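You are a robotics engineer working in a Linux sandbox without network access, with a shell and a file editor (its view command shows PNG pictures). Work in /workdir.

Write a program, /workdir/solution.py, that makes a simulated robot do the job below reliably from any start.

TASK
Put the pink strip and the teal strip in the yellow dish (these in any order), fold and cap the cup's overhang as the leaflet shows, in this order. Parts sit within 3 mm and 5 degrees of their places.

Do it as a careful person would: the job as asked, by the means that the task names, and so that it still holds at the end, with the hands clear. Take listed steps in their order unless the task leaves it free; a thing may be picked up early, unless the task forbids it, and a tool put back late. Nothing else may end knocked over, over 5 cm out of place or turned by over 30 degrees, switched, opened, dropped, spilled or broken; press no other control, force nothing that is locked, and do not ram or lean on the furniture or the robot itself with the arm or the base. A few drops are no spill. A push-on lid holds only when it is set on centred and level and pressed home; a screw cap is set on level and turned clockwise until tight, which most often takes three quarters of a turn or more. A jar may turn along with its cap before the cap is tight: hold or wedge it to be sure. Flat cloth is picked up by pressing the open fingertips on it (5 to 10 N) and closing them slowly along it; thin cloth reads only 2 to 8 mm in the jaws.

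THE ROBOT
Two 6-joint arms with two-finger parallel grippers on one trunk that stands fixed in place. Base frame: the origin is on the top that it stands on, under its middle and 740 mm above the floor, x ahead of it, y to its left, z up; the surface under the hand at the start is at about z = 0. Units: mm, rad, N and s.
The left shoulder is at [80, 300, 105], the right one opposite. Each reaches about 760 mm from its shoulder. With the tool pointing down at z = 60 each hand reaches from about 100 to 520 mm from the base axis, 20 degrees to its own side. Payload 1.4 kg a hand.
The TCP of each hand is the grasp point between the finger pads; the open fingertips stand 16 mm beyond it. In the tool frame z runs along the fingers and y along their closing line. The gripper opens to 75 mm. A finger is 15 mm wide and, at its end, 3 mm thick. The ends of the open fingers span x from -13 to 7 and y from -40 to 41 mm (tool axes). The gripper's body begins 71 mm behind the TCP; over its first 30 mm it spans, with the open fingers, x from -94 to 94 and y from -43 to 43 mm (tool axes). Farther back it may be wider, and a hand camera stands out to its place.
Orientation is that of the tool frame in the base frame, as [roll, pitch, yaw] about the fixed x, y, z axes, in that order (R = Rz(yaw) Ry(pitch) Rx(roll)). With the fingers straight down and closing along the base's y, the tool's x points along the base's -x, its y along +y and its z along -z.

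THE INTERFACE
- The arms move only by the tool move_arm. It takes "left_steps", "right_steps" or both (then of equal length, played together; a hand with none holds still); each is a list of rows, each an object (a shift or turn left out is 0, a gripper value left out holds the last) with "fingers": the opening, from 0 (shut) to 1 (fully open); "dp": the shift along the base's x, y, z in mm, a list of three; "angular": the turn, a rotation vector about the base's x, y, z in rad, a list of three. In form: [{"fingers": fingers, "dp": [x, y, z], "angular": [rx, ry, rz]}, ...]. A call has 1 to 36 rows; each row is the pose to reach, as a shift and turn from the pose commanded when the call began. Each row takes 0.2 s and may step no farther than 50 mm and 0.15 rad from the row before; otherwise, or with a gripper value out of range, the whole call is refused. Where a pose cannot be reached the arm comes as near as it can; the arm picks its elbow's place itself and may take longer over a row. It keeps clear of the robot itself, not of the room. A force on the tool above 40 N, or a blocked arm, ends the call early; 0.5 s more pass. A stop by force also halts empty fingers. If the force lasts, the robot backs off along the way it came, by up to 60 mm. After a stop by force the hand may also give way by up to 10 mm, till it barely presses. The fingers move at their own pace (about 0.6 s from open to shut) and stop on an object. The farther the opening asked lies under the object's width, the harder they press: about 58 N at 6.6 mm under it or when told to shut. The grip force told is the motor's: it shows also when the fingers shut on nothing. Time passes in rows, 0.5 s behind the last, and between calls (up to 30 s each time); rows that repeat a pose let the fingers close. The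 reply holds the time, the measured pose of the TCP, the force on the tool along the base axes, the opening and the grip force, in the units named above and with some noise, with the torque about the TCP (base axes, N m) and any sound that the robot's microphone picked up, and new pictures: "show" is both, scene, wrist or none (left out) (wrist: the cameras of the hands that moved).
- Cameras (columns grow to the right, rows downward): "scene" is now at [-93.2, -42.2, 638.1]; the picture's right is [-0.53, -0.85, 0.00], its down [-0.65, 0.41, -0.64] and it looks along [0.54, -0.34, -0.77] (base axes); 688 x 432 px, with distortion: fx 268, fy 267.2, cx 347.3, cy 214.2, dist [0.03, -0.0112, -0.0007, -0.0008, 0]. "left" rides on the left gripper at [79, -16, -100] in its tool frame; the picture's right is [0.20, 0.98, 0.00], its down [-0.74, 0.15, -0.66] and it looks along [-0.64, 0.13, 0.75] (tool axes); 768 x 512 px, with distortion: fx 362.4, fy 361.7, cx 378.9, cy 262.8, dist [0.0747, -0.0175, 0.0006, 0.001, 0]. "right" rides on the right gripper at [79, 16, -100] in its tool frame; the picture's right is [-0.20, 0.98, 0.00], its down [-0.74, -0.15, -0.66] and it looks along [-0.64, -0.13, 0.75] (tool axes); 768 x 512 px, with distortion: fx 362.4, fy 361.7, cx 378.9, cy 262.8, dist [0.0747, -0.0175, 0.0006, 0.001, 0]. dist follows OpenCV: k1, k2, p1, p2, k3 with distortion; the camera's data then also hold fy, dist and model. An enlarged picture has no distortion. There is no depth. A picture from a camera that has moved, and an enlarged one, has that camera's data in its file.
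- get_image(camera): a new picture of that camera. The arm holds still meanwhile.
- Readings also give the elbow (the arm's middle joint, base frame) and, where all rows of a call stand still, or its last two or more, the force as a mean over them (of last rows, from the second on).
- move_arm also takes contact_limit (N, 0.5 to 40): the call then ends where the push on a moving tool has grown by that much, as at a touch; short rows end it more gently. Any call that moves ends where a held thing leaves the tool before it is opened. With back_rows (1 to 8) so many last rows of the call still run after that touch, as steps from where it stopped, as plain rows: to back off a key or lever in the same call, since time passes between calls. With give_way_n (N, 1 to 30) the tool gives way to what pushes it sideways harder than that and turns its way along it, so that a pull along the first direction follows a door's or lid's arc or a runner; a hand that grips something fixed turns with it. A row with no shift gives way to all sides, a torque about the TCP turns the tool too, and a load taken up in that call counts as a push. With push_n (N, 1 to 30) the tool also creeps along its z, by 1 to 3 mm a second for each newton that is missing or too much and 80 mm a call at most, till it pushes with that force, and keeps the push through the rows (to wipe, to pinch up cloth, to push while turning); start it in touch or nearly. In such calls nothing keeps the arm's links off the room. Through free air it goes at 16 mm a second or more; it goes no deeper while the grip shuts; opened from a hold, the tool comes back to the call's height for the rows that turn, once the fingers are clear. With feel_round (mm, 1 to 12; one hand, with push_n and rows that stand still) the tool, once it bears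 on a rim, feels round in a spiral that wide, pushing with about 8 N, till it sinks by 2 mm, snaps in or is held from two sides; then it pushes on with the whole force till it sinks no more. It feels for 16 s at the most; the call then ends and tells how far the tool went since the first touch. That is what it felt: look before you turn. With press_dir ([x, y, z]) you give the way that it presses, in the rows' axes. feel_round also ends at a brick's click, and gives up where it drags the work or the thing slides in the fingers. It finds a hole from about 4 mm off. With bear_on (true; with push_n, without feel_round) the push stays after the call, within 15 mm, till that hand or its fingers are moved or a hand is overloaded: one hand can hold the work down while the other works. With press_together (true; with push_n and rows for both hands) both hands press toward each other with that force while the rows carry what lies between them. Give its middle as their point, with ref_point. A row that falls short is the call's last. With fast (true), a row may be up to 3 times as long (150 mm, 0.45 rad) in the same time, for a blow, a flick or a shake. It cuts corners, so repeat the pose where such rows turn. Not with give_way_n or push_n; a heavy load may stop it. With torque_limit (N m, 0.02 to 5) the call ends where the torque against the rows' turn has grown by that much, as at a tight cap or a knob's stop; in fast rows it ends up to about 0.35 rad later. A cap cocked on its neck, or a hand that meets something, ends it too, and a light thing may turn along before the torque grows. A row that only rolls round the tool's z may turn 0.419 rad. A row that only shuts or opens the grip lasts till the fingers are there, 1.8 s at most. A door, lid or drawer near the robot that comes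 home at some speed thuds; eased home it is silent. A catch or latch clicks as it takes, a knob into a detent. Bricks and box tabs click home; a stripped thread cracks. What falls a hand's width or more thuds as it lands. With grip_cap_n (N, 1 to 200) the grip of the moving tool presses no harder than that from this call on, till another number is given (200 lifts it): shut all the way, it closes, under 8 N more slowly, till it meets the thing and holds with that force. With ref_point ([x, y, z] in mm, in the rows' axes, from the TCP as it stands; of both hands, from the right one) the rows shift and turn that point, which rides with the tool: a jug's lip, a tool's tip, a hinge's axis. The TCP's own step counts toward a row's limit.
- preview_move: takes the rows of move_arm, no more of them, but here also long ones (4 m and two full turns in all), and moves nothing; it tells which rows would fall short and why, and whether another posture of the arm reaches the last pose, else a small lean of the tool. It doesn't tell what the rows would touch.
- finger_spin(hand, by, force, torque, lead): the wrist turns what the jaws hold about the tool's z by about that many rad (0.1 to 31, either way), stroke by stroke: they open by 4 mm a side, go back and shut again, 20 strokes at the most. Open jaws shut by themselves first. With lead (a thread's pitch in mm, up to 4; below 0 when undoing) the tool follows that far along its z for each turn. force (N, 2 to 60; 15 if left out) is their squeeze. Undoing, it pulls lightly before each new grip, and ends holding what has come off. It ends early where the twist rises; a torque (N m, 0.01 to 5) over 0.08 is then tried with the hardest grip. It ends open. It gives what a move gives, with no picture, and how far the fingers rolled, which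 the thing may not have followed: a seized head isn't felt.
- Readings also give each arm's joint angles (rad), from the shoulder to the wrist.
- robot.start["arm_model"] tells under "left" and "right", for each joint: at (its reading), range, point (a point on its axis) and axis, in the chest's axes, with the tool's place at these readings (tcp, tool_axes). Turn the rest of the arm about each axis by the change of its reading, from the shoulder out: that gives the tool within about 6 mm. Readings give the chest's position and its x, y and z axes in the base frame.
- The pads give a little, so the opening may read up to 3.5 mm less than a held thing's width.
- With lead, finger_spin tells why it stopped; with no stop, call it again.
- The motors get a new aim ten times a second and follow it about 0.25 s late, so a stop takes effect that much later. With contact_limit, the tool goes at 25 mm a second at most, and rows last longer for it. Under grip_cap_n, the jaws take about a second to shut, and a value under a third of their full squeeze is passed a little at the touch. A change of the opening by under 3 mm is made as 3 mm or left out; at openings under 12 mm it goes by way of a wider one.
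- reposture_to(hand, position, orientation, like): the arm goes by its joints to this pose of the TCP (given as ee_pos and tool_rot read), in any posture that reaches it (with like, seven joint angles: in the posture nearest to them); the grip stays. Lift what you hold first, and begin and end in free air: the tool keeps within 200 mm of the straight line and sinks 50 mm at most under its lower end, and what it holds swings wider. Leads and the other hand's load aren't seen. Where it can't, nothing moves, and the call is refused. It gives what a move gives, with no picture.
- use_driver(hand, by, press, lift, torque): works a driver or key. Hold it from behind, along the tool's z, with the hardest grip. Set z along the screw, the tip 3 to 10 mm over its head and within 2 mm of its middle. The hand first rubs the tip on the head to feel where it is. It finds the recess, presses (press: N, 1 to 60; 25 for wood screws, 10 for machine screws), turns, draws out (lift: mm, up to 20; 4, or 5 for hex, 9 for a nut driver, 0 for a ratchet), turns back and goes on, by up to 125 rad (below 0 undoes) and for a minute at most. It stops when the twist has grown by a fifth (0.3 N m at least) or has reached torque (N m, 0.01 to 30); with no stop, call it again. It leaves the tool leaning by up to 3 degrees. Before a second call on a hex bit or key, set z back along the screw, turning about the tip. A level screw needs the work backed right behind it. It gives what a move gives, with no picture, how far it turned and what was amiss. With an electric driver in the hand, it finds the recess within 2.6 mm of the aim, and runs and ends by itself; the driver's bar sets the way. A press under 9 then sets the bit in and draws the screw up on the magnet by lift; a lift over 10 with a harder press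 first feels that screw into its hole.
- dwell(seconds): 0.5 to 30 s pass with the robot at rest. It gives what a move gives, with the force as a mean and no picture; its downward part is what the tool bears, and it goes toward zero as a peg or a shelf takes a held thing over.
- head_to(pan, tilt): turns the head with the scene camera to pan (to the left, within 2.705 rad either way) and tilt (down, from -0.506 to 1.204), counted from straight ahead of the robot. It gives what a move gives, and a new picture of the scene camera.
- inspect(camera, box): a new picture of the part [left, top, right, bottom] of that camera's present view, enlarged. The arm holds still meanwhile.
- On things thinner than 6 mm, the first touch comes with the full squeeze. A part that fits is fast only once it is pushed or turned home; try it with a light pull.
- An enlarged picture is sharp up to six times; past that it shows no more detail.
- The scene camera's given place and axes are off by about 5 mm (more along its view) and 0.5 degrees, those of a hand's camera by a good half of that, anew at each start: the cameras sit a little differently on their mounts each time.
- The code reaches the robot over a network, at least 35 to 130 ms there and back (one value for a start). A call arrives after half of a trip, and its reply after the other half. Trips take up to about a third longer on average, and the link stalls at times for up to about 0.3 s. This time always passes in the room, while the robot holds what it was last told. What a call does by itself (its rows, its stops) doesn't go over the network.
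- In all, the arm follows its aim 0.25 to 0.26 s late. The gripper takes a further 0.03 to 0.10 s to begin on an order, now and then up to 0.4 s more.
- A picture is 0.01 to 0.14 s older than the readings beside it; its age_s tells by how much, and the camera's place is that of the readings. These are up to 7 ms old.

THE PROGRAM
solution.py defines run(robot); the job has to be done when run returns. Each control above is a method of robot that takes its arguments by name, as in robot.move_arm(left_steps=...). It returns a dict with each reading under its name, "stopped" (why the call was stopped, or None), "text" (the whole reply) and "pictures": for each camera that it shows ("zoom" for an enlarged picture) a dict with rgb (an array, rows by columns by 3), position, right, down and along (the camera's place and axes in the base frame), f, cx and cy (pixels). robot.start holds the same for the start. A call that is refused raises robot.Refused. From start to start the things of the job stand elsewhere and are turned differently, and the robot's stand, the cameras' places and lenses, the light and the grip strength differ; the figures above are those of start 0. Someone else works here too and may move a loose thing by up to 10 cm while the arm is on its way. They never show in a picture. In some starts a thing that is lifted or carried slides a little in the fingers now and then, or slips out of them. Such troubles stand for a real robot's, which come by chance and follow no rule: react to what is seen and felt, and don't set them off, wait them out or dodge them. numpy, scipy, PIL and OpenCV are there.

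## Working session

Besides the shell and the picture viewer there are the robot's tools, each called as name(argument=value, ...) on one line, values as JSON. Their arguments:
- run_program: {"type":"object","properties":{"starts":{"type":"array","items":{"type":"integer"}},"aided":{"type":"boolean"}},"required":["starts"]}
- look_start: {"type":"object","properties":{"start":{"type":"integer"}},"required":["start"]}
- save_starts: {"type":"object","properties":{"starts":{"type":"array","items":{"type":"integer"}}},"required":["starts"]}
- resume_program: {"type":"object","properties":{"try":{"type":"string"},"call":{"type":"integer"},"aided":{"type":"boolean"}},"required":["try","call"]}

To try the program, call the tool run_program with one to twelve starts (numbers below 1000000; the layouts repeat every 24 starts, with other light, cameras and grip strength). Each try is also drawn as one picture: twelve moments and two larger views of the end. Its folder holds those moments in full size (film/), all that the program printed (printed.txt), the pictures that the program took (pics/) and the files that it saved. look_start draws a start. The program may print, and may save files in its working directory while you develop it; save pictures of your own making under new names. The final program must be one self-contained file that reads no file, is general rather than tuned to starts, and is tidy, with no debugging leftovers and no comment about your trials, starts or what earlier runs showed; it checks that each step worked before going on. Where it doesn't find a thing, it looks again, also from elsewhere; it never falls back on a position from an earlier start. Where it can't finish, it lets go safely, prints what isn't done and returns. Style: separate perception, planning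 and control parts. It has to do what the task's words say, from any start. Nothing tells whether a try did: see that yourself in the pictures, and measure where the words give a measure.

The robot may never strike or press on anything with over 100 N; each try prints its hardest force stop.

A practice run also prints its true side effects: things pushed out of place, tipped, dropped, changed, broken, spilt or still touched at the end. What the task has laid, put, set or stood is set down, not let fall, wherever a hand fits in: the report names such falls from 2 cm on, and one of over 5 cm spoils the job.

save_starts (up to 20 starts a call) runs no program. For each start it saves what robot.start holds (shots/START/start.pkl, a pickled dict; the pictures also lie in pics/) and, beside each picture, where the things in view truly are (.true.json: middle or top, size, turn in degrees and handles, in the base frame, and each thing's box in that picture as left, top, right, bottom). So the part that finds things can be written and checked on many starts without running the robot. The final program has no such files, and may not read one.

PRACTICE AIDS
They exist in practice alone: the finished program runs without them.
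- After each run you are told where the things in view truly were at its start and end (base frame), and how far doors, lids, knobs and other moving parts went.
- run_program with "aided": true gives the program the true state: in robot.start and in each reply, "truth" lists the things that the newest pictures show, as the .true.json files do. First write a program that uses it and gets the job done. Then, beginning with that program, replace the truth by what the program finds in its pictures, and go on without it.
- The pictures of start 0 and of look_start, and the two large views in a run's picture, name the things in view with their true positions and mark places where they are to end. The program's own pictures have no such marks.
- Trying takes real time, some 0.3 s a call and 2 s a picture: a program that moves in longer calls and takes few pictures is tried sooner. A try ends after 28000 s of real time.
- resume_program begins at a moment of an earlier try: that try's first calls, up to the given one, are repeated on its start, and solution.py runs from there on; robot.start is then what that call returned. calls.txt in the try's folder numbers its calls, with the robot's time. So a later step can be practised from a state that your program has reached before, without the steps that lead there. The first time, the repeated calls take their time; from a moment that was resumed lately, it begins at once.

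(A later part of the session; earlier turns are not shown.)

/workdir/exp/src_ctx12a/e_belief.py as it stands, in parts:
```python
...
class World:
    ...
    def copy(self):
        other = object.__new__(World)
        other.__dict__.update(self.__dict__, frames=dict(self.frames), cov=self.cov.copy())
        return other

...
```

run_program(starts=[193783,889364,13691,113628,137398,418012,288466,897119,93710,499938,148080,283011])

```text
start 193783: the program ran to its end; ended at 408 s after 179 calls; force stops 0; side effects: none; picture: runs/064_start193783/film.png
truly, at the start (base frame, mm): pink strip middle [275.0, -193.0, 84.0], turned -8.0 degrees; dish top [742.0, -141.0, 12.0], turned 178.0 degrees; teal strip middle [283.0, -162.0, 82.0], turned -174.0 degrees; purple cup peg middle [508.0, -77.0, 91.0], turned -4.0 degrees; slim cup middle [273.0, -180.0, 50.0], turned -91.0 degrees; gold foot cap middle [654.0, -266.0, 14.0], turned -45.0 degrees; sixth vinyl tab middle [360.0, -205.0, 60.0], turned to -4.0 degrees (shut 90.0, open 0.0); fifth vinyl tab middle [360.0, -191.0, 73.0], turned to -4.0 degrees (shut 90.0, open 0.0); seventh vinyl tab middle [360.0, -205.0, 41.0], turned to -4.0 degrees (shut 90.0, open 0.0); fourth vinyl tab middle [361.0, -172.0, 73.0], turned to -4.0 degrees (shut 90.0, open 0.0); eighth vinyl tab middle [360.0, -191.0, 27.0], turned to -4.0 degrees (shut 90.0, open 0.0); third vinyl tab middle [361.0, -158.0, 60.0], turned to -4.0 degrees (shut 90.0, open 0.0); first vinyl tab middle [361.0, -172.0, 27.0], turned to -4.0 degrees (shut 90.0, open 0.0); second vinyl tab middle [361.0, -158.0, 41.0], turned to -4.0 degrees (shut 90.0, open 0.0); leaflet middle [433.0, 140.0, 133.0], turned 11.0 degrees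; wooden cup rest middle [278.0, -180.0, 23.0], turned -1.0 degrees
truly, at the end (base frame, mm): pink strip middle [732.0, -148.0, 15.0], turned -45.0 degrees; dish top [742.0, -141.0, 12.0], turned 178.0 degrees; teal strip middle [711.0, -132.0, 25.0], turned 127.0 degrees; purple cup peg middle [508.0, -77.0, 91.0], turned -4.0 degrees; slim cup middle [509.0, -77.0, 113.0], turned -65.0 degrees; gold foot cap middle [509.0, -77.0, 195.0], turned -22.0 degrees; leaflet middle [433.0, 140.0, 133.0], turned 11.0 degrees; wooden cup rest middle [278.0, -180.0, 23.0], turned -1.0 degrees
truly, parts that move: sixth vinyl tab turns from 90 (shut) to 0 (open) degrees: -4 at the start, -4 to 90 on the way, 90 at the end; fifth vinyl tab turns from 90 (shut) to 0 (open) degrees: -4 at the start, -4 to 90 on the way, 90 at the end; seventh vinyl tab turns from 90 (shut) to 0 (open) degrees: -4 at the start, -4 to 90 on the way, 90 at the end; fourth vinyl tab turns from 90 (shut) to 0 (open) degrees: -4 at the start, -4 to 90 on the way, 90 at the end; eighth vinyl tab turns from 90 (shut) to 0 (open) degrees: -4 at the start, -4 to 90 on the way, 90 at the end; third vinyl tab turns from 90 (shut) to 0 (open) degrees: -4 at the start, -4 to 90 on the way, 90 at the end; first vinyl tab turns from 90 (shut) to 0 (open) degrees: -4 at the start, -4 to 90 on the way, 90 at the end; second vinyl tab turns from 90 (shut) to 0 (open) degrees: -4 at the start, -4 to 90 on the way, 90 at the end

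start 889364: the program ran to its end; ended at 377 s after 165 calls; force stops 0; side effects: none; picture: runs/064_start889364/film.png
truly, at the start (base frame, mm): pink strip middle [266.0, -182.0, 84.0], turned 15.0 degrees; dish top [788.0, -146.0, 12.0], turned -11.0 degrees; teal strip middle [262.0, -150.0, 82.0], turned -152.0 degrees; purple cup peg middle [523.0, -107.0, 91.0], turned 67.0 degrees; slim cup middle [259.0, -171.0, 50.0], turned -68.0 degrees; gold foot cap middle [816.0, -275.0, 14.0], turned 150.0 degrees; sixth vinyl tab middle [350.0, -160.0, 60.0], turned to -4.0 degrees (shut 90.0, open 0.0); fifth vinyl tab middle [345.0, -147.0, 73.0], turned to -4.0 degrees (shut 90.0, open 0.0); fourth vinyl tab middle [337.0, -129.0, 73.0], turned to -4.0 degrees (shut 90.0, open 0.0); wooden cup rest middle [264.0, -169.0, 23.0], turned 22.0 degrees; leaflet middle [461.0, 144.0, 133.0], turned -10.0 degrees; small pine board middle [779.0, -191.0, 4.0], turned -11.0 degrees; yellow dish middle [788.0, -146.0, 23.0], turned -11.0 degrees
truly, at the end (base frame, mm): pink strip middle [770.0, -158.0, 15.0], turned -45.0 degrees; dish top [788.0, -146.0, 12.0], turned -11.0 degrees; teal strip middle [769.0, -141.0, 15.0], turned -51.0 degrees; purple cup peg middle [523.0, -107.0, 91.0], turned 67.0 degrees; slim cup middle [524.0, -107.0, 113.0], turned -67.0 degrees; gold foot cap middle [524.0, -107.0, 195.0], turned 173.0 degrees; leaflet middle [461.0, 144.0, 133.0], turned -10.0 degrees; wooden cup rest middle [265.0, -169.0, 23.0], turned 21.0 degrees
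truly, parts that move: sixth vinyl tab turns from 90 (shut) to 0 (open) degrees: -4 at the start, -4 to 90 on the way, 90 at the end; fifth vinyl tab turns from 90 (shut) to 0 (open) degrees: -4 at the start, -4 to 90 on the way, 90 at the end; fourth vinyl tab turns from 90 (shut) to 0 (open) degrees: -4 at the start, -4 to 90 on the way, 90 at the end; third vinyl tab turns from 90 (shut) to 0 (open) degrees: -4 at the start, -4 to 90 on the way, 90 at the end; seventh vinyl tab turns from 90 (shut) to 0 (open) degrees: -4 at the start, -4 to 90 on the way, 90 at the end; second vinyl tab turns from 90 (shut) to 0 (open) degrees: -4 at the start, -4 to 90 on the way, 90 at the end; first vinyl tab turns from 90 (shut) to 0 (open) degrees: -4 at the start, -4 to 90 on the way, 90 at the end; eighth vinyl tab turns from 90 (shut) to 0 (open) degrees: -4 at the start, -4 to 90 on the way, 90 at the end

start 13691: the program ran to its end; ended at 388 s after 169 calls; force stops 0; side effects: none; picture: runs/064_start13691/film.png
truly, at the start (base frame, mm): pink strip middle [274.0, -215.0, 84.0], turned 4.0 degrees; dish top [786.0, -144.0, 12.0], turned -16.0 degrees; teal strip middle [276.0, -183.0, 82.0], turned -163.0 degrees; purple cup peg middle [528.0, -108.0, 91.0], turned 95.0 degrees; slim cup middle [269.0, -203.0, 50.0], turned -80.0 degrees; gold foot cap middle [761.0, -284.0, 14.0], turned -89.0 degrees; sixth vinyl tab middle [360.0, -210.0, 60.0], turned to -4.0 degrees (shut 90.0, open 0.0); fifth vinyl tab middle [357.0, -197.0, 73.0], turned to -4.0 degrees (shut 90.0, open 0.0); seventh vinyl tab middle [360.0, -210.0, 41.0], turned to -4.0 degrees (shut 90.0, open 0.0); fourth vinyl tab middle [354.0, -178.0, 73.0], turned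 to -4.0 degrees (shut 90.0, open 0.0); third vinyl tab middle [351.0, -164.0, 60.0], turned to -4.0 degrees (shut 90.0, open 0.0); wooden cup rest middle [275.0, -202.0, 23.0], turned 10.0 degrees; leaflet middle [516.0, 140.0, 133.0], turned -14.0 degrees; small pine board middle [773.0, -188.0, 4.0], turned -16.0 degrees; yellow dish middle [786.0, -144.0, 23.0], turned -16.0 degrees
truly, at the end (base frame, mm): pink strip middle [769.0, -169.0, 15.0], turned -37.0 degrees; dish top [786.0, -144.0, 12.0], turned -16.0 degrees; teal strip middle [754.0, -132.0, 27.0], turned 106.0 degrees; purple cup peg middle [528.0, -108.0, 91.0], turned 95.0 degrees; slim cup middle [529.0, -108.0, 113.0], turned -68.0 degrees; gold foot cap middle [528.0, -108.0, 196.0], turned -71.0 degrees; leaflet middle [516.0, 140.0, 133.0], turned -14.0 degrees; wooden cup rest middle [274.0, -202.0, 23.0], turned 11.0 degrees
truly, parts that move: sixth vinyl tab turns from 90 (shut) to 0 (open) degrees: -4 at the start, -4 to 90 on the way, 90 at the end; fifth vinyl tab turns from 90 (shut) to 0 (open) degrees: -4 at the start, -4 to 90 on the way, 90 at the end; seventh vinyl tab turns from 90 (shut) to 0 (open) degrees: -4 at the start, -4 to 90 on the way, 90 at the end; fourth vinyl tab turns from 90 (shut) to 0 (open) degrees: -4 at the start, -4 to 90 on the way, 90 at the end; third vinyl tab turns from 90 (shut) to 0 (open) degrees: -4 at the start, -4 to 90 on the way, 90 at the end; eighth vinyl tab turns from 90 (shut) to 0 (open) degrees: -4 at the start, -4 to 90 on the way, 90 at the end; second vinyl tab turns from 90 (shut) to 0 (open) degrees: -4 at the start, -4 to 90 on the way, 90 at the end; first vinyl tab turns from 90 (shut) to 0 (open) degrees: -4 at the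 start, -4 to 90 on the way, 90 at the end

start 113628: the program ran to its end; ended at 400 s after 166 calls; force stops 0; side effects: none; picture: runs/064_start113628/film.png
truly, at the start (base frame, mm): pink strip middle [266.0, -208.0, 84.0], turned -20.0 degrees; dish top [675.0, -120.0, 12.0], turned 12.0 degrees; teal strip middle [281.0, -179.0, 82.0], turned 174.0 degrees; purple cup peg middle [475.0, -161.0, 91.0], turned -93.0 degrees; slim cup middle [267.0, -195.0, 50.0], turned -103.0 degrees; gold foot cap middle [755.0, -275.0, 14.0], turned 90.0 degrees; fifth vinyl tab middle [350.0, -224.0, 73.0], turned to -4.0 degrees (shut 90.0, open 0.0); sixth vinyl tab middle [347.0, -237.0, 60.0], turned to -4.0 degrees (shut 90.0, open 0.0); fourth vinyl tab middle [354.0, -205.0, 73.0], turned to -4.0 degrees (shut 90.0, open 0.0); seventh vinyl tab middle [347.0, -237.0, 41.0], turned to -4.0 degrees (shut 90.0, open 0.0); third vinyl tab middle [357.0, -192.0, 60.0], turned to -4.0 degrees (shut 90.0, open 0.0); eighth vinyl tab middle [350.0, -224.0, 27.0], turned to -4.0 degrees (shut 90.0, open 0.0); second vinyl tab middle [357.0, -192.0, 41.0], turned to -4.0 degrees (shut 90.0, open 0.0); wooden cup rest middle [272.0, -196.0, 23.0], turned -13.0 degrees; leaflet middle [585.0, 144.0, 133.0], turned -15.0 degrees; small pine board middle [684.0, -165.0, 4.0], turned 12.0 degrees
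truly, at the end (base frame, mm): dish top [675.0, -120.0, 12.0], turned 12.0 degrees; teal strip middle [659.0, -123.0, 26.0], turned 48.0 degrees; purple cup peg middle [475.0, -161.0, 91.0], turned -93.0 degrees; slim cup middle [476.0, -160.0, 113.0], turned -72.0 degrees; gold foot cap middle [476.0, -160.0, 195.0], turned 112.0 degrees; leaflet middle [585.0, 144.0, 133.0], turned -15.0 degrees; wooden cup rest middle [272.0, -196.0, 23.0], turned -13.0 degrees
truly, parts that move: fifth vinyl tab turns from 90 (shut) to 0 (open) degrees: -4 at the start, -4 to 90 on the way, 90 at the end; sixth vinyl tab turns from 90 (shut) to 0 (open) degrees: -4 at the start, -4 to 90 on the way, 90 at the end; fourth vinyl tab turns from 90 (shut) to 0 (open) degrees: -4 at the start, -4 to 90 on the way, 89.7 at the end; seventh vinyl tab turns from 90 (shut) to 0 (open) degrees: -4 at the start, -4 to 90 on the way, 90 at the end; third vinyl tab turns from 90 (shut) to 0 (open) degrees: -4 at the start, -4 to 90 on the way, 90 at the end; eighth vinyl tab turns from 90 (shut) to 0 (open) degrees: -4 at the start, -4 to 90 on the way, 90 at the end; second vinyl tab turns from 90 (shut) to 0 (open) degrees: -4 at the start, -4 to 90 on the way, 90 at the end; first vinyl tab turns from 90 (shut) to 0 (open) degrees: -4 at the start, -4 to 90 on the way, 90 at the end

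start 137398: the program ran to its end; ended at 352 s after 153 calls; force stops 0; side effects: none; picture: runs/064_start137398/film.png
truly, at the start (base frame, mm): pink strip middle [228.0, -192.0, 84.0], turned -20.0 degrees; dish top [724.0, -127.0, 12.0], turned -13.0 degrees; teal strip middle [243.0, -164.0, 82.0], turned 173.0 degrees; purple cup peg middle [483.0, -107.0, 91.0], turned -4.0 degrees; slim cup middle [229.0, -179.0, 50.0], turned -104.0 degrees; gold foot cap middle [698.0, -280.0, 14.0], turned 135.0 degrees; fifth vinyl tab middle [312.0, -209.0, 73.0], turned to -4.0 degrees (shut 90.0, open 0.0); sixth vinyl tab middle [309.0, -223.0, 60.0], turned to -4.0 degrees (shut 90.0, open 0.0); fourth vinyl tab middle [316.0, -191.0, 73.0], turned to -4.0 degrees (shut 90.0, open 0.0); leaflet middle [409.0, 116.0, 133.0], turned -9.0 degrees; wooden cup rest middle [234.0, -180.0, 23.0], turned -14.0 degrees; small pine board middle [714.0, -172.0, 4.0], turned -13.0 degrees; yellow dish middle [724.0, -127.0, 23.0], turned -13.0 degrees
truly, at the end (base frame, mm): pink strip middle [720.0, -147.0, 15.0], turned -42.0 degrees; dish top [724.0, -127.0, 12.0], turned -13.0 degrees; teal strip middle [700.0, -123.0, 27.0], turned 122.0 degrees; purple cup peg middle [483.0, -108.0, 91.0], turned -3.0 degrees; slim cup middle [484.0, -107.0, 113.0], turned -69.0 degrees; gold foot cap middle [484.0, -107.0, 195.0], turned 157.0 degrees; leaflet middle [409.0, 116.0, 133.0], turned -9.0 degrees; wooden cup rest middle [234.0, -180.0, 23.0], turned -14.0 degrees
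truly, parts that move: fifth vinyl tab turns from 90 (shut) to 0 (open) degrees: -4 at the start, -4 to 90 on the way, 89.9 at the end; sixth vinyl tab turns from 90 (shut) to 0 (open) degrees: -4 at the start, -4 to 90 on the way, 90 at the end; fourth vinyl tab turns from 90 (shut) to 0 (open) degrees: -4 at the start, -4 to 90 on the way, 90 at the end; third vinyl tab turns from 90 (shut) to 0 (open) degrees: -4 at the start, -4 to 90 on the way, 90 at the end; seventh vinyl tab turns from 90 (shut) to 0 (open) degrees: -4 at the start, -4 to 90 on the way, 90 at the end; second vinyl tab turns from 90 (shut) to 0 (open) degrees: -4 at the start, -4 to 90 on the way, 90 at the end; eighth vinyl tab turns from 90 (shut) to 0 (open) degrees: -4 at the start, -4 to 90 on the way, 90 at the end; first vinyl tab turns from 90 (shut) to 0 (open) degrees: -4 at the start, -4 to 90 on the way, 90 at the end

start 418012: the program ran to its end; ended at 388 s after 164 calls; force stops 0; side effects: none; picture: runs/064_start418012/film.png
truly, at the start (base frame, mm): dish top [748.0, -136.0, 12.0], turned 5.0 degrees; teal strip middle [266.0, -155.0, 82.0], turned -167.0 degrees; purple cup peg middle [507.0, -92.0, 91.0], turned 6.0 degrees; slim cup middle [258.0, -174.0, 50.0], turned -84.0 degrees; gold foot cap middle [734.0, -290.0, 14.0], turned -45.0 degrees; fifth vinyl tab middle [346.0, -174.0, 73.0], turned to -4.0 degrees (shut 90.0, open 0.0); fourth vinyl tab middle [344.0, -155.0, 73.0], turned to -4.0 degrees (shut 90.0, open 0.0); first vinyl tab middle [344.0, -155.0, 27.0], turned to -4.0 degrees (shut 90.0, open 0.0); second vinyl tab middle [343.0, -142.0, 41.0], turned to -4.0 degrees (shut 90.0, open 0.0); leaflet middle [447.0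, 119.0, 133.0], turned -3.0 degrees; wooden cup rest middle [263.0, -174.0, 23.0], turned 6.0 degrees; small pine board middle [753.0, -182.0, 4.0], turned 5.0 degrees; yellow dish middle [748.0, -136.0, 23.0], turned 5.0 degrees
truly, at the end (base frame, mm): pink strip middle [730.0, -146.0, 15.0], turned -39.0 degrees; dish top [748.0, -136.0, 12.0], turned 5.0 degrees; teal strip middle [719.0, -142.0, 26.0], turned 53.0 degrees; purple cup peg middle [507.0, -92.0, 91.0], turned 6.0 degrees; slim cup middle [507.0, -92.0, 113.0], turned -62.0 degrees; gold foot cap middle [507.0, -92.0, 195.0], turned -21.0 degrees; leaflet middle [447.0, 119.0, 133.0], turned -3.0 degrees; wooden cup rest middle [263.0, -174.0, 23.0], turned 6.0 degrees
truly, parts that move: fifth vinyl tab turns from 90 (shut) to 0 (open) degrees: -4 at the start, -4 to 90 on the way, 90 at the end; fourth vinyl tab turns from 90 (shut) to 0 (open) degrees: -4 at the start, -4 to 90 on the way, 90 at the end; first vinyl tab turns from 90 (shut) to 0 (open) degrees: -4 at the start, -4 to 90 on the way, 90 at the end; second vinyl tab turns from 90 (shut) to 0 (open) degrees: -4 at the start, -4 to 90 on the way, 90 at the end; sixth vinyl tab turns from 90 (shut) to 0 (open) degrees: -4 at the start, -4 to 90 on the way, 90 at the end; third vinyl tab turns from 90 (shut) to 0 (open) degrees: -4 at the start, -4 to 90 on the way, 90 at the end; seventh vinyl tab turns from 90 (shut) to 0 (open) degrees: -4 at the start, -4 to 90 on the way, 90 at the end; eighth vinyl tab turns from 90 (shut) to 0 (open) degrees: -4 at the start, -4 to 90 on the way, 90 at the end

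start 288466: the program ran to its end; ended at 335 s after 149 calls; force stops 0; side effects: none; picture: runs/064_start288466/film.png
truly, at the start (base frame, mm): pink strip middle [191.0, -161.0, 84.0], turned -15.0 degrees; dish top [655.0, -109.0, 12.0], turned 8.0 degrees; teal strip middle [203.0, -132.0, 82.0], turned 178.0 degrees; purple cup peg middle [428.0, -164.0, 91.0], turned -148.0 degrees; slim cup middle [190.0, -148.0, 50.0], turned -98.0 degrees; gold foot cap middle [616.0, -254.0, 14.0], turned 37.0 degrees; leaflet middle [391.0, 138.0, 133.0], turned 8.0 degrees; sixth vinyl tab middle [274.0, -184.0, 60.0], turned to -4.0 degrees (shut 90.0, open 0.0); fifth vinyl tab middle [276.0, -170.0, 73.0], turned to -4.0 degrees (shut 90.0, open 0.0); seventh vinyl tab middle [274.0, -184.0, 41.0], turned to -4.0 degrees (shut 90.0, open 0.0); wooden cup rest middle [196.0, -149.0, 23.0], turned -8.0 degrees; small pine board middle [661.0, -155.0, 4.0], turned 8.0 degrees; yellow dish middle [655.0, -109.0, 23.0], turned 8.0 degrees
truly, at the end (base frame, mm): pink strip middle [658.0, -72.0, 15.0], turned -4.0 degrees; dish top [655.0, -109.0, 12.0], turned 8.0 degrees; teal strip middle [655.0, -111.0, 25.0], turned 43.0 degrees; purple cup peg middle [428.0, -164.0, 91.0], turned -148.0 degrees; slim cup middle [428.0, -164.0, 113.0], turned -70.0 degrees; gold foot cap middle [428.0, -164.0, 195.0], turned 51.0 degrees; leaflet middle [391.0, 138.0, 133.0], turned 8.0 degrees; wooden cup rest middle [196.0, -149.0, 23.0], turned -8.0 degrees
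truly, parts that move: sixth vinyl tab turns from 90 (shut) to 0 (open) degrees: -4 at the start, -4 to 90 on the way, 90 at the end; fifth vinyl tab turns from 90 (shut) to 0 (open) degrees: -4 at the start, -4 to 90 on the way, 89.6 at the end; seventh vinyl tab turns from 90 (shut) to 0 (open) degrees: -4 at the start, -4 to 90 on the way, 90 at the end; fourth vinyl tab turns from 90 (shut) to 0 (open) degrees: -4 at the start, -4 to 90 on the way, 90 at the end; third vinyl tab turns from 90 (shut) to 0 (open) degrees: -4 at the start, -4 to 90 on the way, 90 at the end; eighth vinyl tab turns from 90 (shut) to 0 (open) degrees: -4 at the start, -4 to 90 on the way, 90 at the end; second vinyl tab turns from 90 (shut) to 0 (open) degrees: -4 at the start, -4 to 90 on the way, 90 at the end; first vinyl tab turns from 90 (shut) to 0 (open) degrees: -4 at the start, -4 to 90 on the way, 90 at the end

start 897119: the program ran to its end; ended at 394 s after 166 calls; force stops 0; side effects: none; picture: runs/064_start897119/film.png
truly, at the start (base frame, mm): pink strip middle [228.0, -177.0, 84.0], turned 3.0 degrees; dish top [756.0, -115.0, 12.0], turned -22.0 degrees; teal strip middle [230.0, -145.0, 82.0], turned -164.0 degrees; purple cup peg middle [483.0, -79.0, 91.0], turned 5.0 degrees; slim cup middle [223.0, -165.0, 50.0], turned -80.0 degrees; gold foot cap middle [749.0, -277.0, 14.0], turned -71.0 degrees; leaflet middle [458.0, 157.0, 133.0], turned 12.0 degrees; fifth vinyl tab middle [312.0, -159.0, 73.0], turned to -4.0 degrees (shut 90.0, open 0.0); fourth vinyl tab middle [308.0, -140.0, 73.0], turned to -4.0 degrees (shut 90.0, open 0.0); wooden cup rest middle [229.0, -164.0, 23.0], turned 10.0 degrees; small pine board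 middle [739.0, -158.0, 4.0], turned -22.0 degrees; yellow dish middle [756.0, -115.0, 23.0], turned -22.0 degrees
truly, at the end (base frame, mm): pink strip middle [749.0, -144.0, 15.0], turned -34.0 degrees; dish top [756.0, -115.0, 12.0], turned -22.0 degrees; teal strip middle [735.0, -103.0, 26.0], turned 113.0 degrees; purple cup peg middle [483.0, -79.0, 91.0], turned 5.0 degrees; slim cup middle [484.0, -79.0, 113.0], turned -64.0 degrees; gold foot cap middle [484.0, -79.0, 195.0], turned -42.0 degrees; leaflet middle [458.0, 157.0, 133.0], turned 12.0 degrees; wooden cup rest middle [229.0, -164.0, 23.0], turned 10.0 degrees
truly, parts that move: fifth vinyl tab turns from 90 (shut) to 0 (open) degrees: -4 at the start, -4 to 90 on the way, 90 at the end; fourth vinyl tab turns from 90 (shut) to 0 (open) degrees: -4 at the start, -4 to 90 on the way, 89.4 at the end; sixth vinyl tab turns from 90 (shut) to 0 (open) degrees: -4 at the start, -4 to 90 on the way, 90 at the end; third vinyl tab turns from 90 (shut) to 0 (open) degrees: -4 at the start, -4 to 90 on the way, 90 at the end; seventh vinyl tab turns from 90 (shut) to 0 (open) degrees: -4 at the start, -4 to 90 on the way, 90 at the end; eighth vinyl tab turns from 90 (shut) to 0 (open) degrees: -4 at the start, -4 to 90 on the way, 90 at the end; second vinyl tab turns from 90 (shut) to 0 (open) degrees: -4 at the start, -4 to 90 on the way, 90 at the end; first vinyl tab turns from 90 (shut) to 0 (open) degrees: -4 at the start, -4 to 90 on the way, 90 at the end

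start 93710: the program ran to its end; ended at 361 s after 150 calls; force stops 0; side effects: none; picture: runs/064_start93710/film.png
truly, at the start (base frame, mm): pink strip middle [206.0, -190.0, 84.0], turned -19.0 degrees; dish top [750.0, -134.0, 12.0], turned -22.0 degrees; teal strip middle [220.0, -162.0, 82.0], turned 175.0 degrees; purple cup peg middle [470.0, -142.0, 91.0], turned -60.0 degrees; slim cup middle [206.0, -177.0, 50.0], turned -102.0 degrees; gold foot cap middle [650.0, -227.0, 14.0], turned -7.0 degrees; fifth vinyl tab middle [290.0, -205.0, 73.0], turned to -4.0 degrees (shut 90.0, open 0.0); fourth vinyl tab middle [294.0, -186.0, 73.0], turned to -4.0 degrees (shut 90.0, open 0.0); leaflet middle [508.0, 162.0, 133.0], turned 8.0 degrees; wooden cup rest middle [211.0, -178.0, 23.0], turned -12.0 degrees; small pine board middle [733.0, -176.0, 4.0], turned -22.0 degrees; yellow dish middle [750.0, -134.0, 23.0], turned -22.0 degrees
truly, at the end (base frame, mm): pink strip middle [743.0, -161.0, 15.0], turned -32.0 degrees; dish top [750.0, -134.0, 12.0], turned -22.0 degrees; teal strip middle [729.0, -121.0, 26.0], turned 114.0 degrees; purple cup peg middle [470.0, -142.0, 91.0], turned -60.0 degrees; slim cup middle [470.0, -142.0, 113.0], turned -70.0 degrees; gold foot cap middle [471.0, -142.0, 196.0], turned 7.0 degrees; leaflet middle [508.0, 162.0, 133.0], turned 8.0 degrees; wooden cup rest middle [211.0, -179.0, 23.0], turned -12.0 degrees
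truly, parts that move: fifth vinyl tab turns from 90 (shut) to 0 (open) degrees: -4 at the start, -4 to 90 on the way, 90 at the end; fourth vinyl tab turns from 90 (shut) to 0 (open) degrees: -4 at the start, -4 to 90 on the way, 90 at the end; third vinyl tab turns from 90 (shut) to 0 (open) degrees: -4 at the start, -4 to 90 on the way, 90 at the end; sixth vinyl tab turns from 90 (shut) to 0 (open) degrees: -4 at the start, -4 to 90 on the way, 90 at the end; seventh vinyl tab turns from 90 (shut) to 0 (open) degrees: -4 at the start, -4 to 90 on the way, 90 at the end; eighth vinyl tab turns from 90 (shut) to 0 (open) degrees: -4 at the start, -4 to 90 on the way, 90 at the end; first vinyl tab turns from 90 (shut) to 0 (open) degrees: -4 at the start, -4 to 90 on the way, 90 at the end; second vinyl tab turns from 90 (shut) to 0 (open) degrees: -4 at the start, -4 to 90 on the way, 90 at the end

start 499938: the program ran to its end; ended at 354 s after 150 calls; force stops 0; side effects: none; picture: runs/064_start499938/film.png
truly, at the start (base frame, mm): pink strip middle [240.0, -224.0, 84.0], turned -15.0 degrees; dish top [660.0, -110.0, 12.0], turned 98.0 degrees; teal strip middle [252.0, -194.0, 82.0], turned 178.0 degrees; purple cup peg middle [474.0, -175.0, 91.0], turned -46.0 degrees; slim cup middle [239.0, -210.0, 50.0], turned -98.0 degrees; gold foot cap middle [606.0, -292.0, 11.0], turned 98.0 degrees; fourth vinyl tab middle [327.0, -214.0, 73.0], turned to -4.0 degrees (shut 90.0, open 0.0); wooden cup rest middle [244.0, -211.0, 23.0], turned -8.0 degrees; leaflet middle [535.0, 121.0, 133.0], turned 1.0 degrees; yellow dish middle [660.0, -110.0, 23.0], turned 98.0 degrees; small pine board middle [690.0, -162.0, 4.0],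 turned 0.0 degrees
truly, at the end (base frame, mm): pink strip middle [661.0, -127.0, 15.0], turned -58.0 degrees; dish top [660.0, -110.0, 12.0], turned 98.0 degrees; teal strip middle [655.0, -113.0, 26.0], turned 103.0 degrees; purple cup peg middle [474.0, -175.0, 91.0], turned -46.0 degrees; slim cup middle [475.0, -175.0, 113.0], turned -75.0 degrees; gold foot cap middle [475.0, -175.0, 196.0], turned 85.0 degrees; leaflet middle [535.0, 121.0, 133.0], turned 1.0 degrees; wooden cup rest middle [244.0, -211.0, 23.0], turned -8.0 degrees; yellow dish middle [660.0, -110.0, 23.0], turned 98.0 degrees
truly, parts that move: fourth vinyl tab turns from 90 (shut) to 0 (open) degrees: -4 at the start, -4 to 90 on the way, 90 at the end; fifth vinyl tab turns from 90 (shut) to 0 (open) degrees: -4 at the start, -4 to 90 on the way, 90 at the end; third vinyl tab turns from 90 (shut) to 0 (open) degrees: -4 at the start, -4 to 90 on the way, 90 at the end; sixth vinyl tab turns from 90 (shut) to 0 (open) degrees: -4 at the start, -4 to 90 on the way, 90 at the end; seventh vinyl tab turns from 90 (shut) to 0 (open) degrees: -4 at the start, -4 to 90 on the way, 90 at the end; second vinyl tab turns from 90 (shut) to 0 (open) degrees: -4 at the start, -4 to 90 on the way, 90 at the end; first vinyl tab turns from 90 (shut) to 0 (open) degrees: -4 at the start, -4 to 90 on the way, 90 at the end; eighth vinyl tab turns from 90 (shut) to 0 (open) degrees: -4 at the start, -4 to 90 on the way, 90 at the end

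start 148080: the program ran to its end; ended at 392 s after 179 calls; force stops 0; side effects: none; picture: runs/064_start148080/film.png
truly, at the start (base frame, mm): pink strip middle [234.0, -199.0, 84.0], turned -21.0 degrees; dish top [731.0, -146.0, 12.0], turned -2.0 degrees; teal strip middle [250.0, -170.0, 82.0], turned 173.0 degrees; purple cup peg middle [489.0, -107.0, 91.0], turned 68.0 degrees; slim cup middle [235.0, -185.0, 50.0], turned -104.0 degrees; gold foot cap middle [670.0, -292.0, 14.0], turned 56.0 degrees; fifth vinyl tab middle [318.0, -216.0, 73.0], turned to -4.0 degrees (shut 90.0, open 0.0); fourth vinyl tab middle [323.0, -198.0, 73.0], turned to -4.0 degrees (shut 90.0, open 0.0); leaflet middle [484.0, 127.0, 133.0], turned 11.0 degrees; wooden cup rest middle [240.0, -187.0, 23.0], turned -14.0 degrees; small pine board middle [729.0, -192.0, 4.0], turned -2.0 degrees; yellow dish middle [731.0, -146.0, 23.0], turned -2.0 degrees
truly, at the end (base frame, mm): pink strip middle [733.0, -147.0, 15.0], turned -37.0 degrees; dish top [731.0, -146.0, 12.0], turned -2.0 degrees; teal strip middle [705.0, -142.0, 25.0], turned 129.0 degrees; purple cup peg middle [489.0, -107.0, 91.0], turned 68.0 degrees; slim cup middle [489.0, -107.0, 113.0], turned -68.0 degrees; gold foot cap middle [489.0, -107.0, 195.0], turned 81.0 degrees; leaflet middle [484.0, 127.0, 133.0], turned 11.0 degrees; wooden cup rest middle [240.0, -187.0, 23.0], turned -14.0 degrees
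truly, parts that move: fifth vinyl tab turns from 90 (shut) to 0 (open) degrees: -4 at the start, -4 to 90 on the way, 90 at the end; fourth vinyl tab turns from 90 (shut) to 0 (open) degrees: -4 at the start, -4 to 90 on the way, 90 at the end; third vinyl tab turns from 90 (shut) to 0 (open) degrees: -4 at the start, -4 to 90 on the way, 90 at the end; sixth vinyl tab turns from 90 (shut) to 0 (open) degrees: -4 at the start, -4 to 90 on the way, 90 at the end; seventh vinyl tab turns from 90 (shut) to 0 (open) degrees: -4 at the start, -4 to 90 on the way, 90 at the end; eighth vinyl tab turns from 90 (shut) to 0 (open) degrees: -4 at the start, -4 to 90 on the way, 90 at the end; second vinyl tab turns from 90 (shut) to 0 (open) degrees: -4 at the start, -4 to 90 on the way, 90 at the end; first vinyl tab turns from 90 (shut) to 0 (open) degrees: -4 at the start, -4 to 90 on the way, 90 at the end

start 283011: the program ran to its end; ended at 383 s after 164 calls; force stops 0; side effects: none; picture: runs/064_start283011/film.png
truly, at the start (base frame, mm): pink strip middle [226.0, -212.0, 84.0], turned -3.0 degrees; dish top [749.0, -147.0, 12.0], turned -23.0 degrees; teal strip middle [232.0, -180.0, 82.0], turned -169.0 degrees; purple cup peg middle [471.0, -140.0, 91.0], turned 114.0 degrees; slim cup middle [223.0, -199.0, 50.0], turned -86.0 degrees; gold foot cap middle [749.0, -289.0, 14.0], turned -146.0 degrees; sixth vinyl tab middle [312.0, -216.0, 60.0], turned to -4.0 degrees (shut 90.0, open 0.0); fifth vinyl tab middle [311.0, -203.0, 73.0], turned to -4.0 degrees (shut 90.0, open 0.0); seventh vinyl tab middle [312.0, -216.0, 41.0], turned to -4.0 degrees (shut 90.0, open 0.0); leaflet middle [391.0, 144.0, 133.0], turned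 14.0 degrees; wooden cup rest middle [228.0, -199.0, 23.0], turned 4.0 degrees; small pine board middle [731.0, -189.0, 4.0], turned -23.0 degrees; yellow dish middle [749.0, -147.0, 23.0], turned -23.0 degrees
truly, at the end (base frame, mm): pink strip middle [733.0, -191.0, 15.0], turned -30.0 degrees; dish top [749.0, -147.0, 12.0], turned -23.0 degrees; teal strip middle [730.0, -130.0, 22.0], turned 114.0 degrees; purple cup peg middle [471.0, -140.0, 91.0], turned 114.0 degrees; slim cup middle [471.0, -140.0, 113.0], turned -67.0 degrees; gold foot cap middle [471.0, -140.0, 195.0], turned -136.0 degrees; leaflet middle [391.0, 144.0, 133.0], turned 14.0 degrees; wooden cup rest middle [228.0, -199.0, 23.0], turned 4.0 degrees
truly, parts that move: sixth vinyl tab turns from 90 (shut) to 0 (open) degrees: -4 at the start, -4 to 90 on the way, 90 at the end; fifth vinyl tab turns from 90 (shut) to 0 (open) degrees: -4 at the start, -4 to 90 on the way, 90 at the end; seventh vinyl tab turns from 90 (shut) to 0 (open) degrees: -4 at the start, -4 to 90 on the way, 90 at the end; fourth vinyl tab turns from 90 (shut) to 0 (open) degrees: -4 at the start, -4 to 90 on the way, 90 at the end; third vinyl tab turns from 90 (shut) to 0 (open) degrees: -4 at the start, -4 to 90 on the way, 90 at the end; second vinyl tab turns from 90 (shut) to 0 (open) degrees: -4 at the start, -4 to 90 on the way, 90 at the end; eighth vinyl tab turns from 90 (shut) to 0 (open) degrees: -4 at the start, -4 to 90 on the way, 90 at the end; first vinyl tab turns from 90 (shut) to 0 (open) degrees: -4 at the start, -4 to 90 on the way, 90 at the end
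```

```bash
cd /workdir && cat runs/064_*/printed.txt; python - <<'E'
import glob,cv2,numpy as np
rows=[]
for run,ks in (('064_start113628',(14,25,-3,-1)),('064_start193783',(-14,-13,-12,-2)),('064_start148080',(-14,-13,-12,-2)),('061_start375558',(-14,-13,-12,-2))):
    fs=sorted(glob.glob(f'/workdir/runs/{run}/pics/*_right.png')); r=[]
    for k in ks:
        im=cv2.imread(fs[k])[0:300,170:570].copy(); cv2.putText(im,f'{run[9:]}:{k}',(5,290),0,.8,(0,0,255),2); r.append(im)
    rows.append(np.hstack(r))
cv2.imwrite('view/s.png',np.vstack(rows))
E
```

```text
(no output)
```

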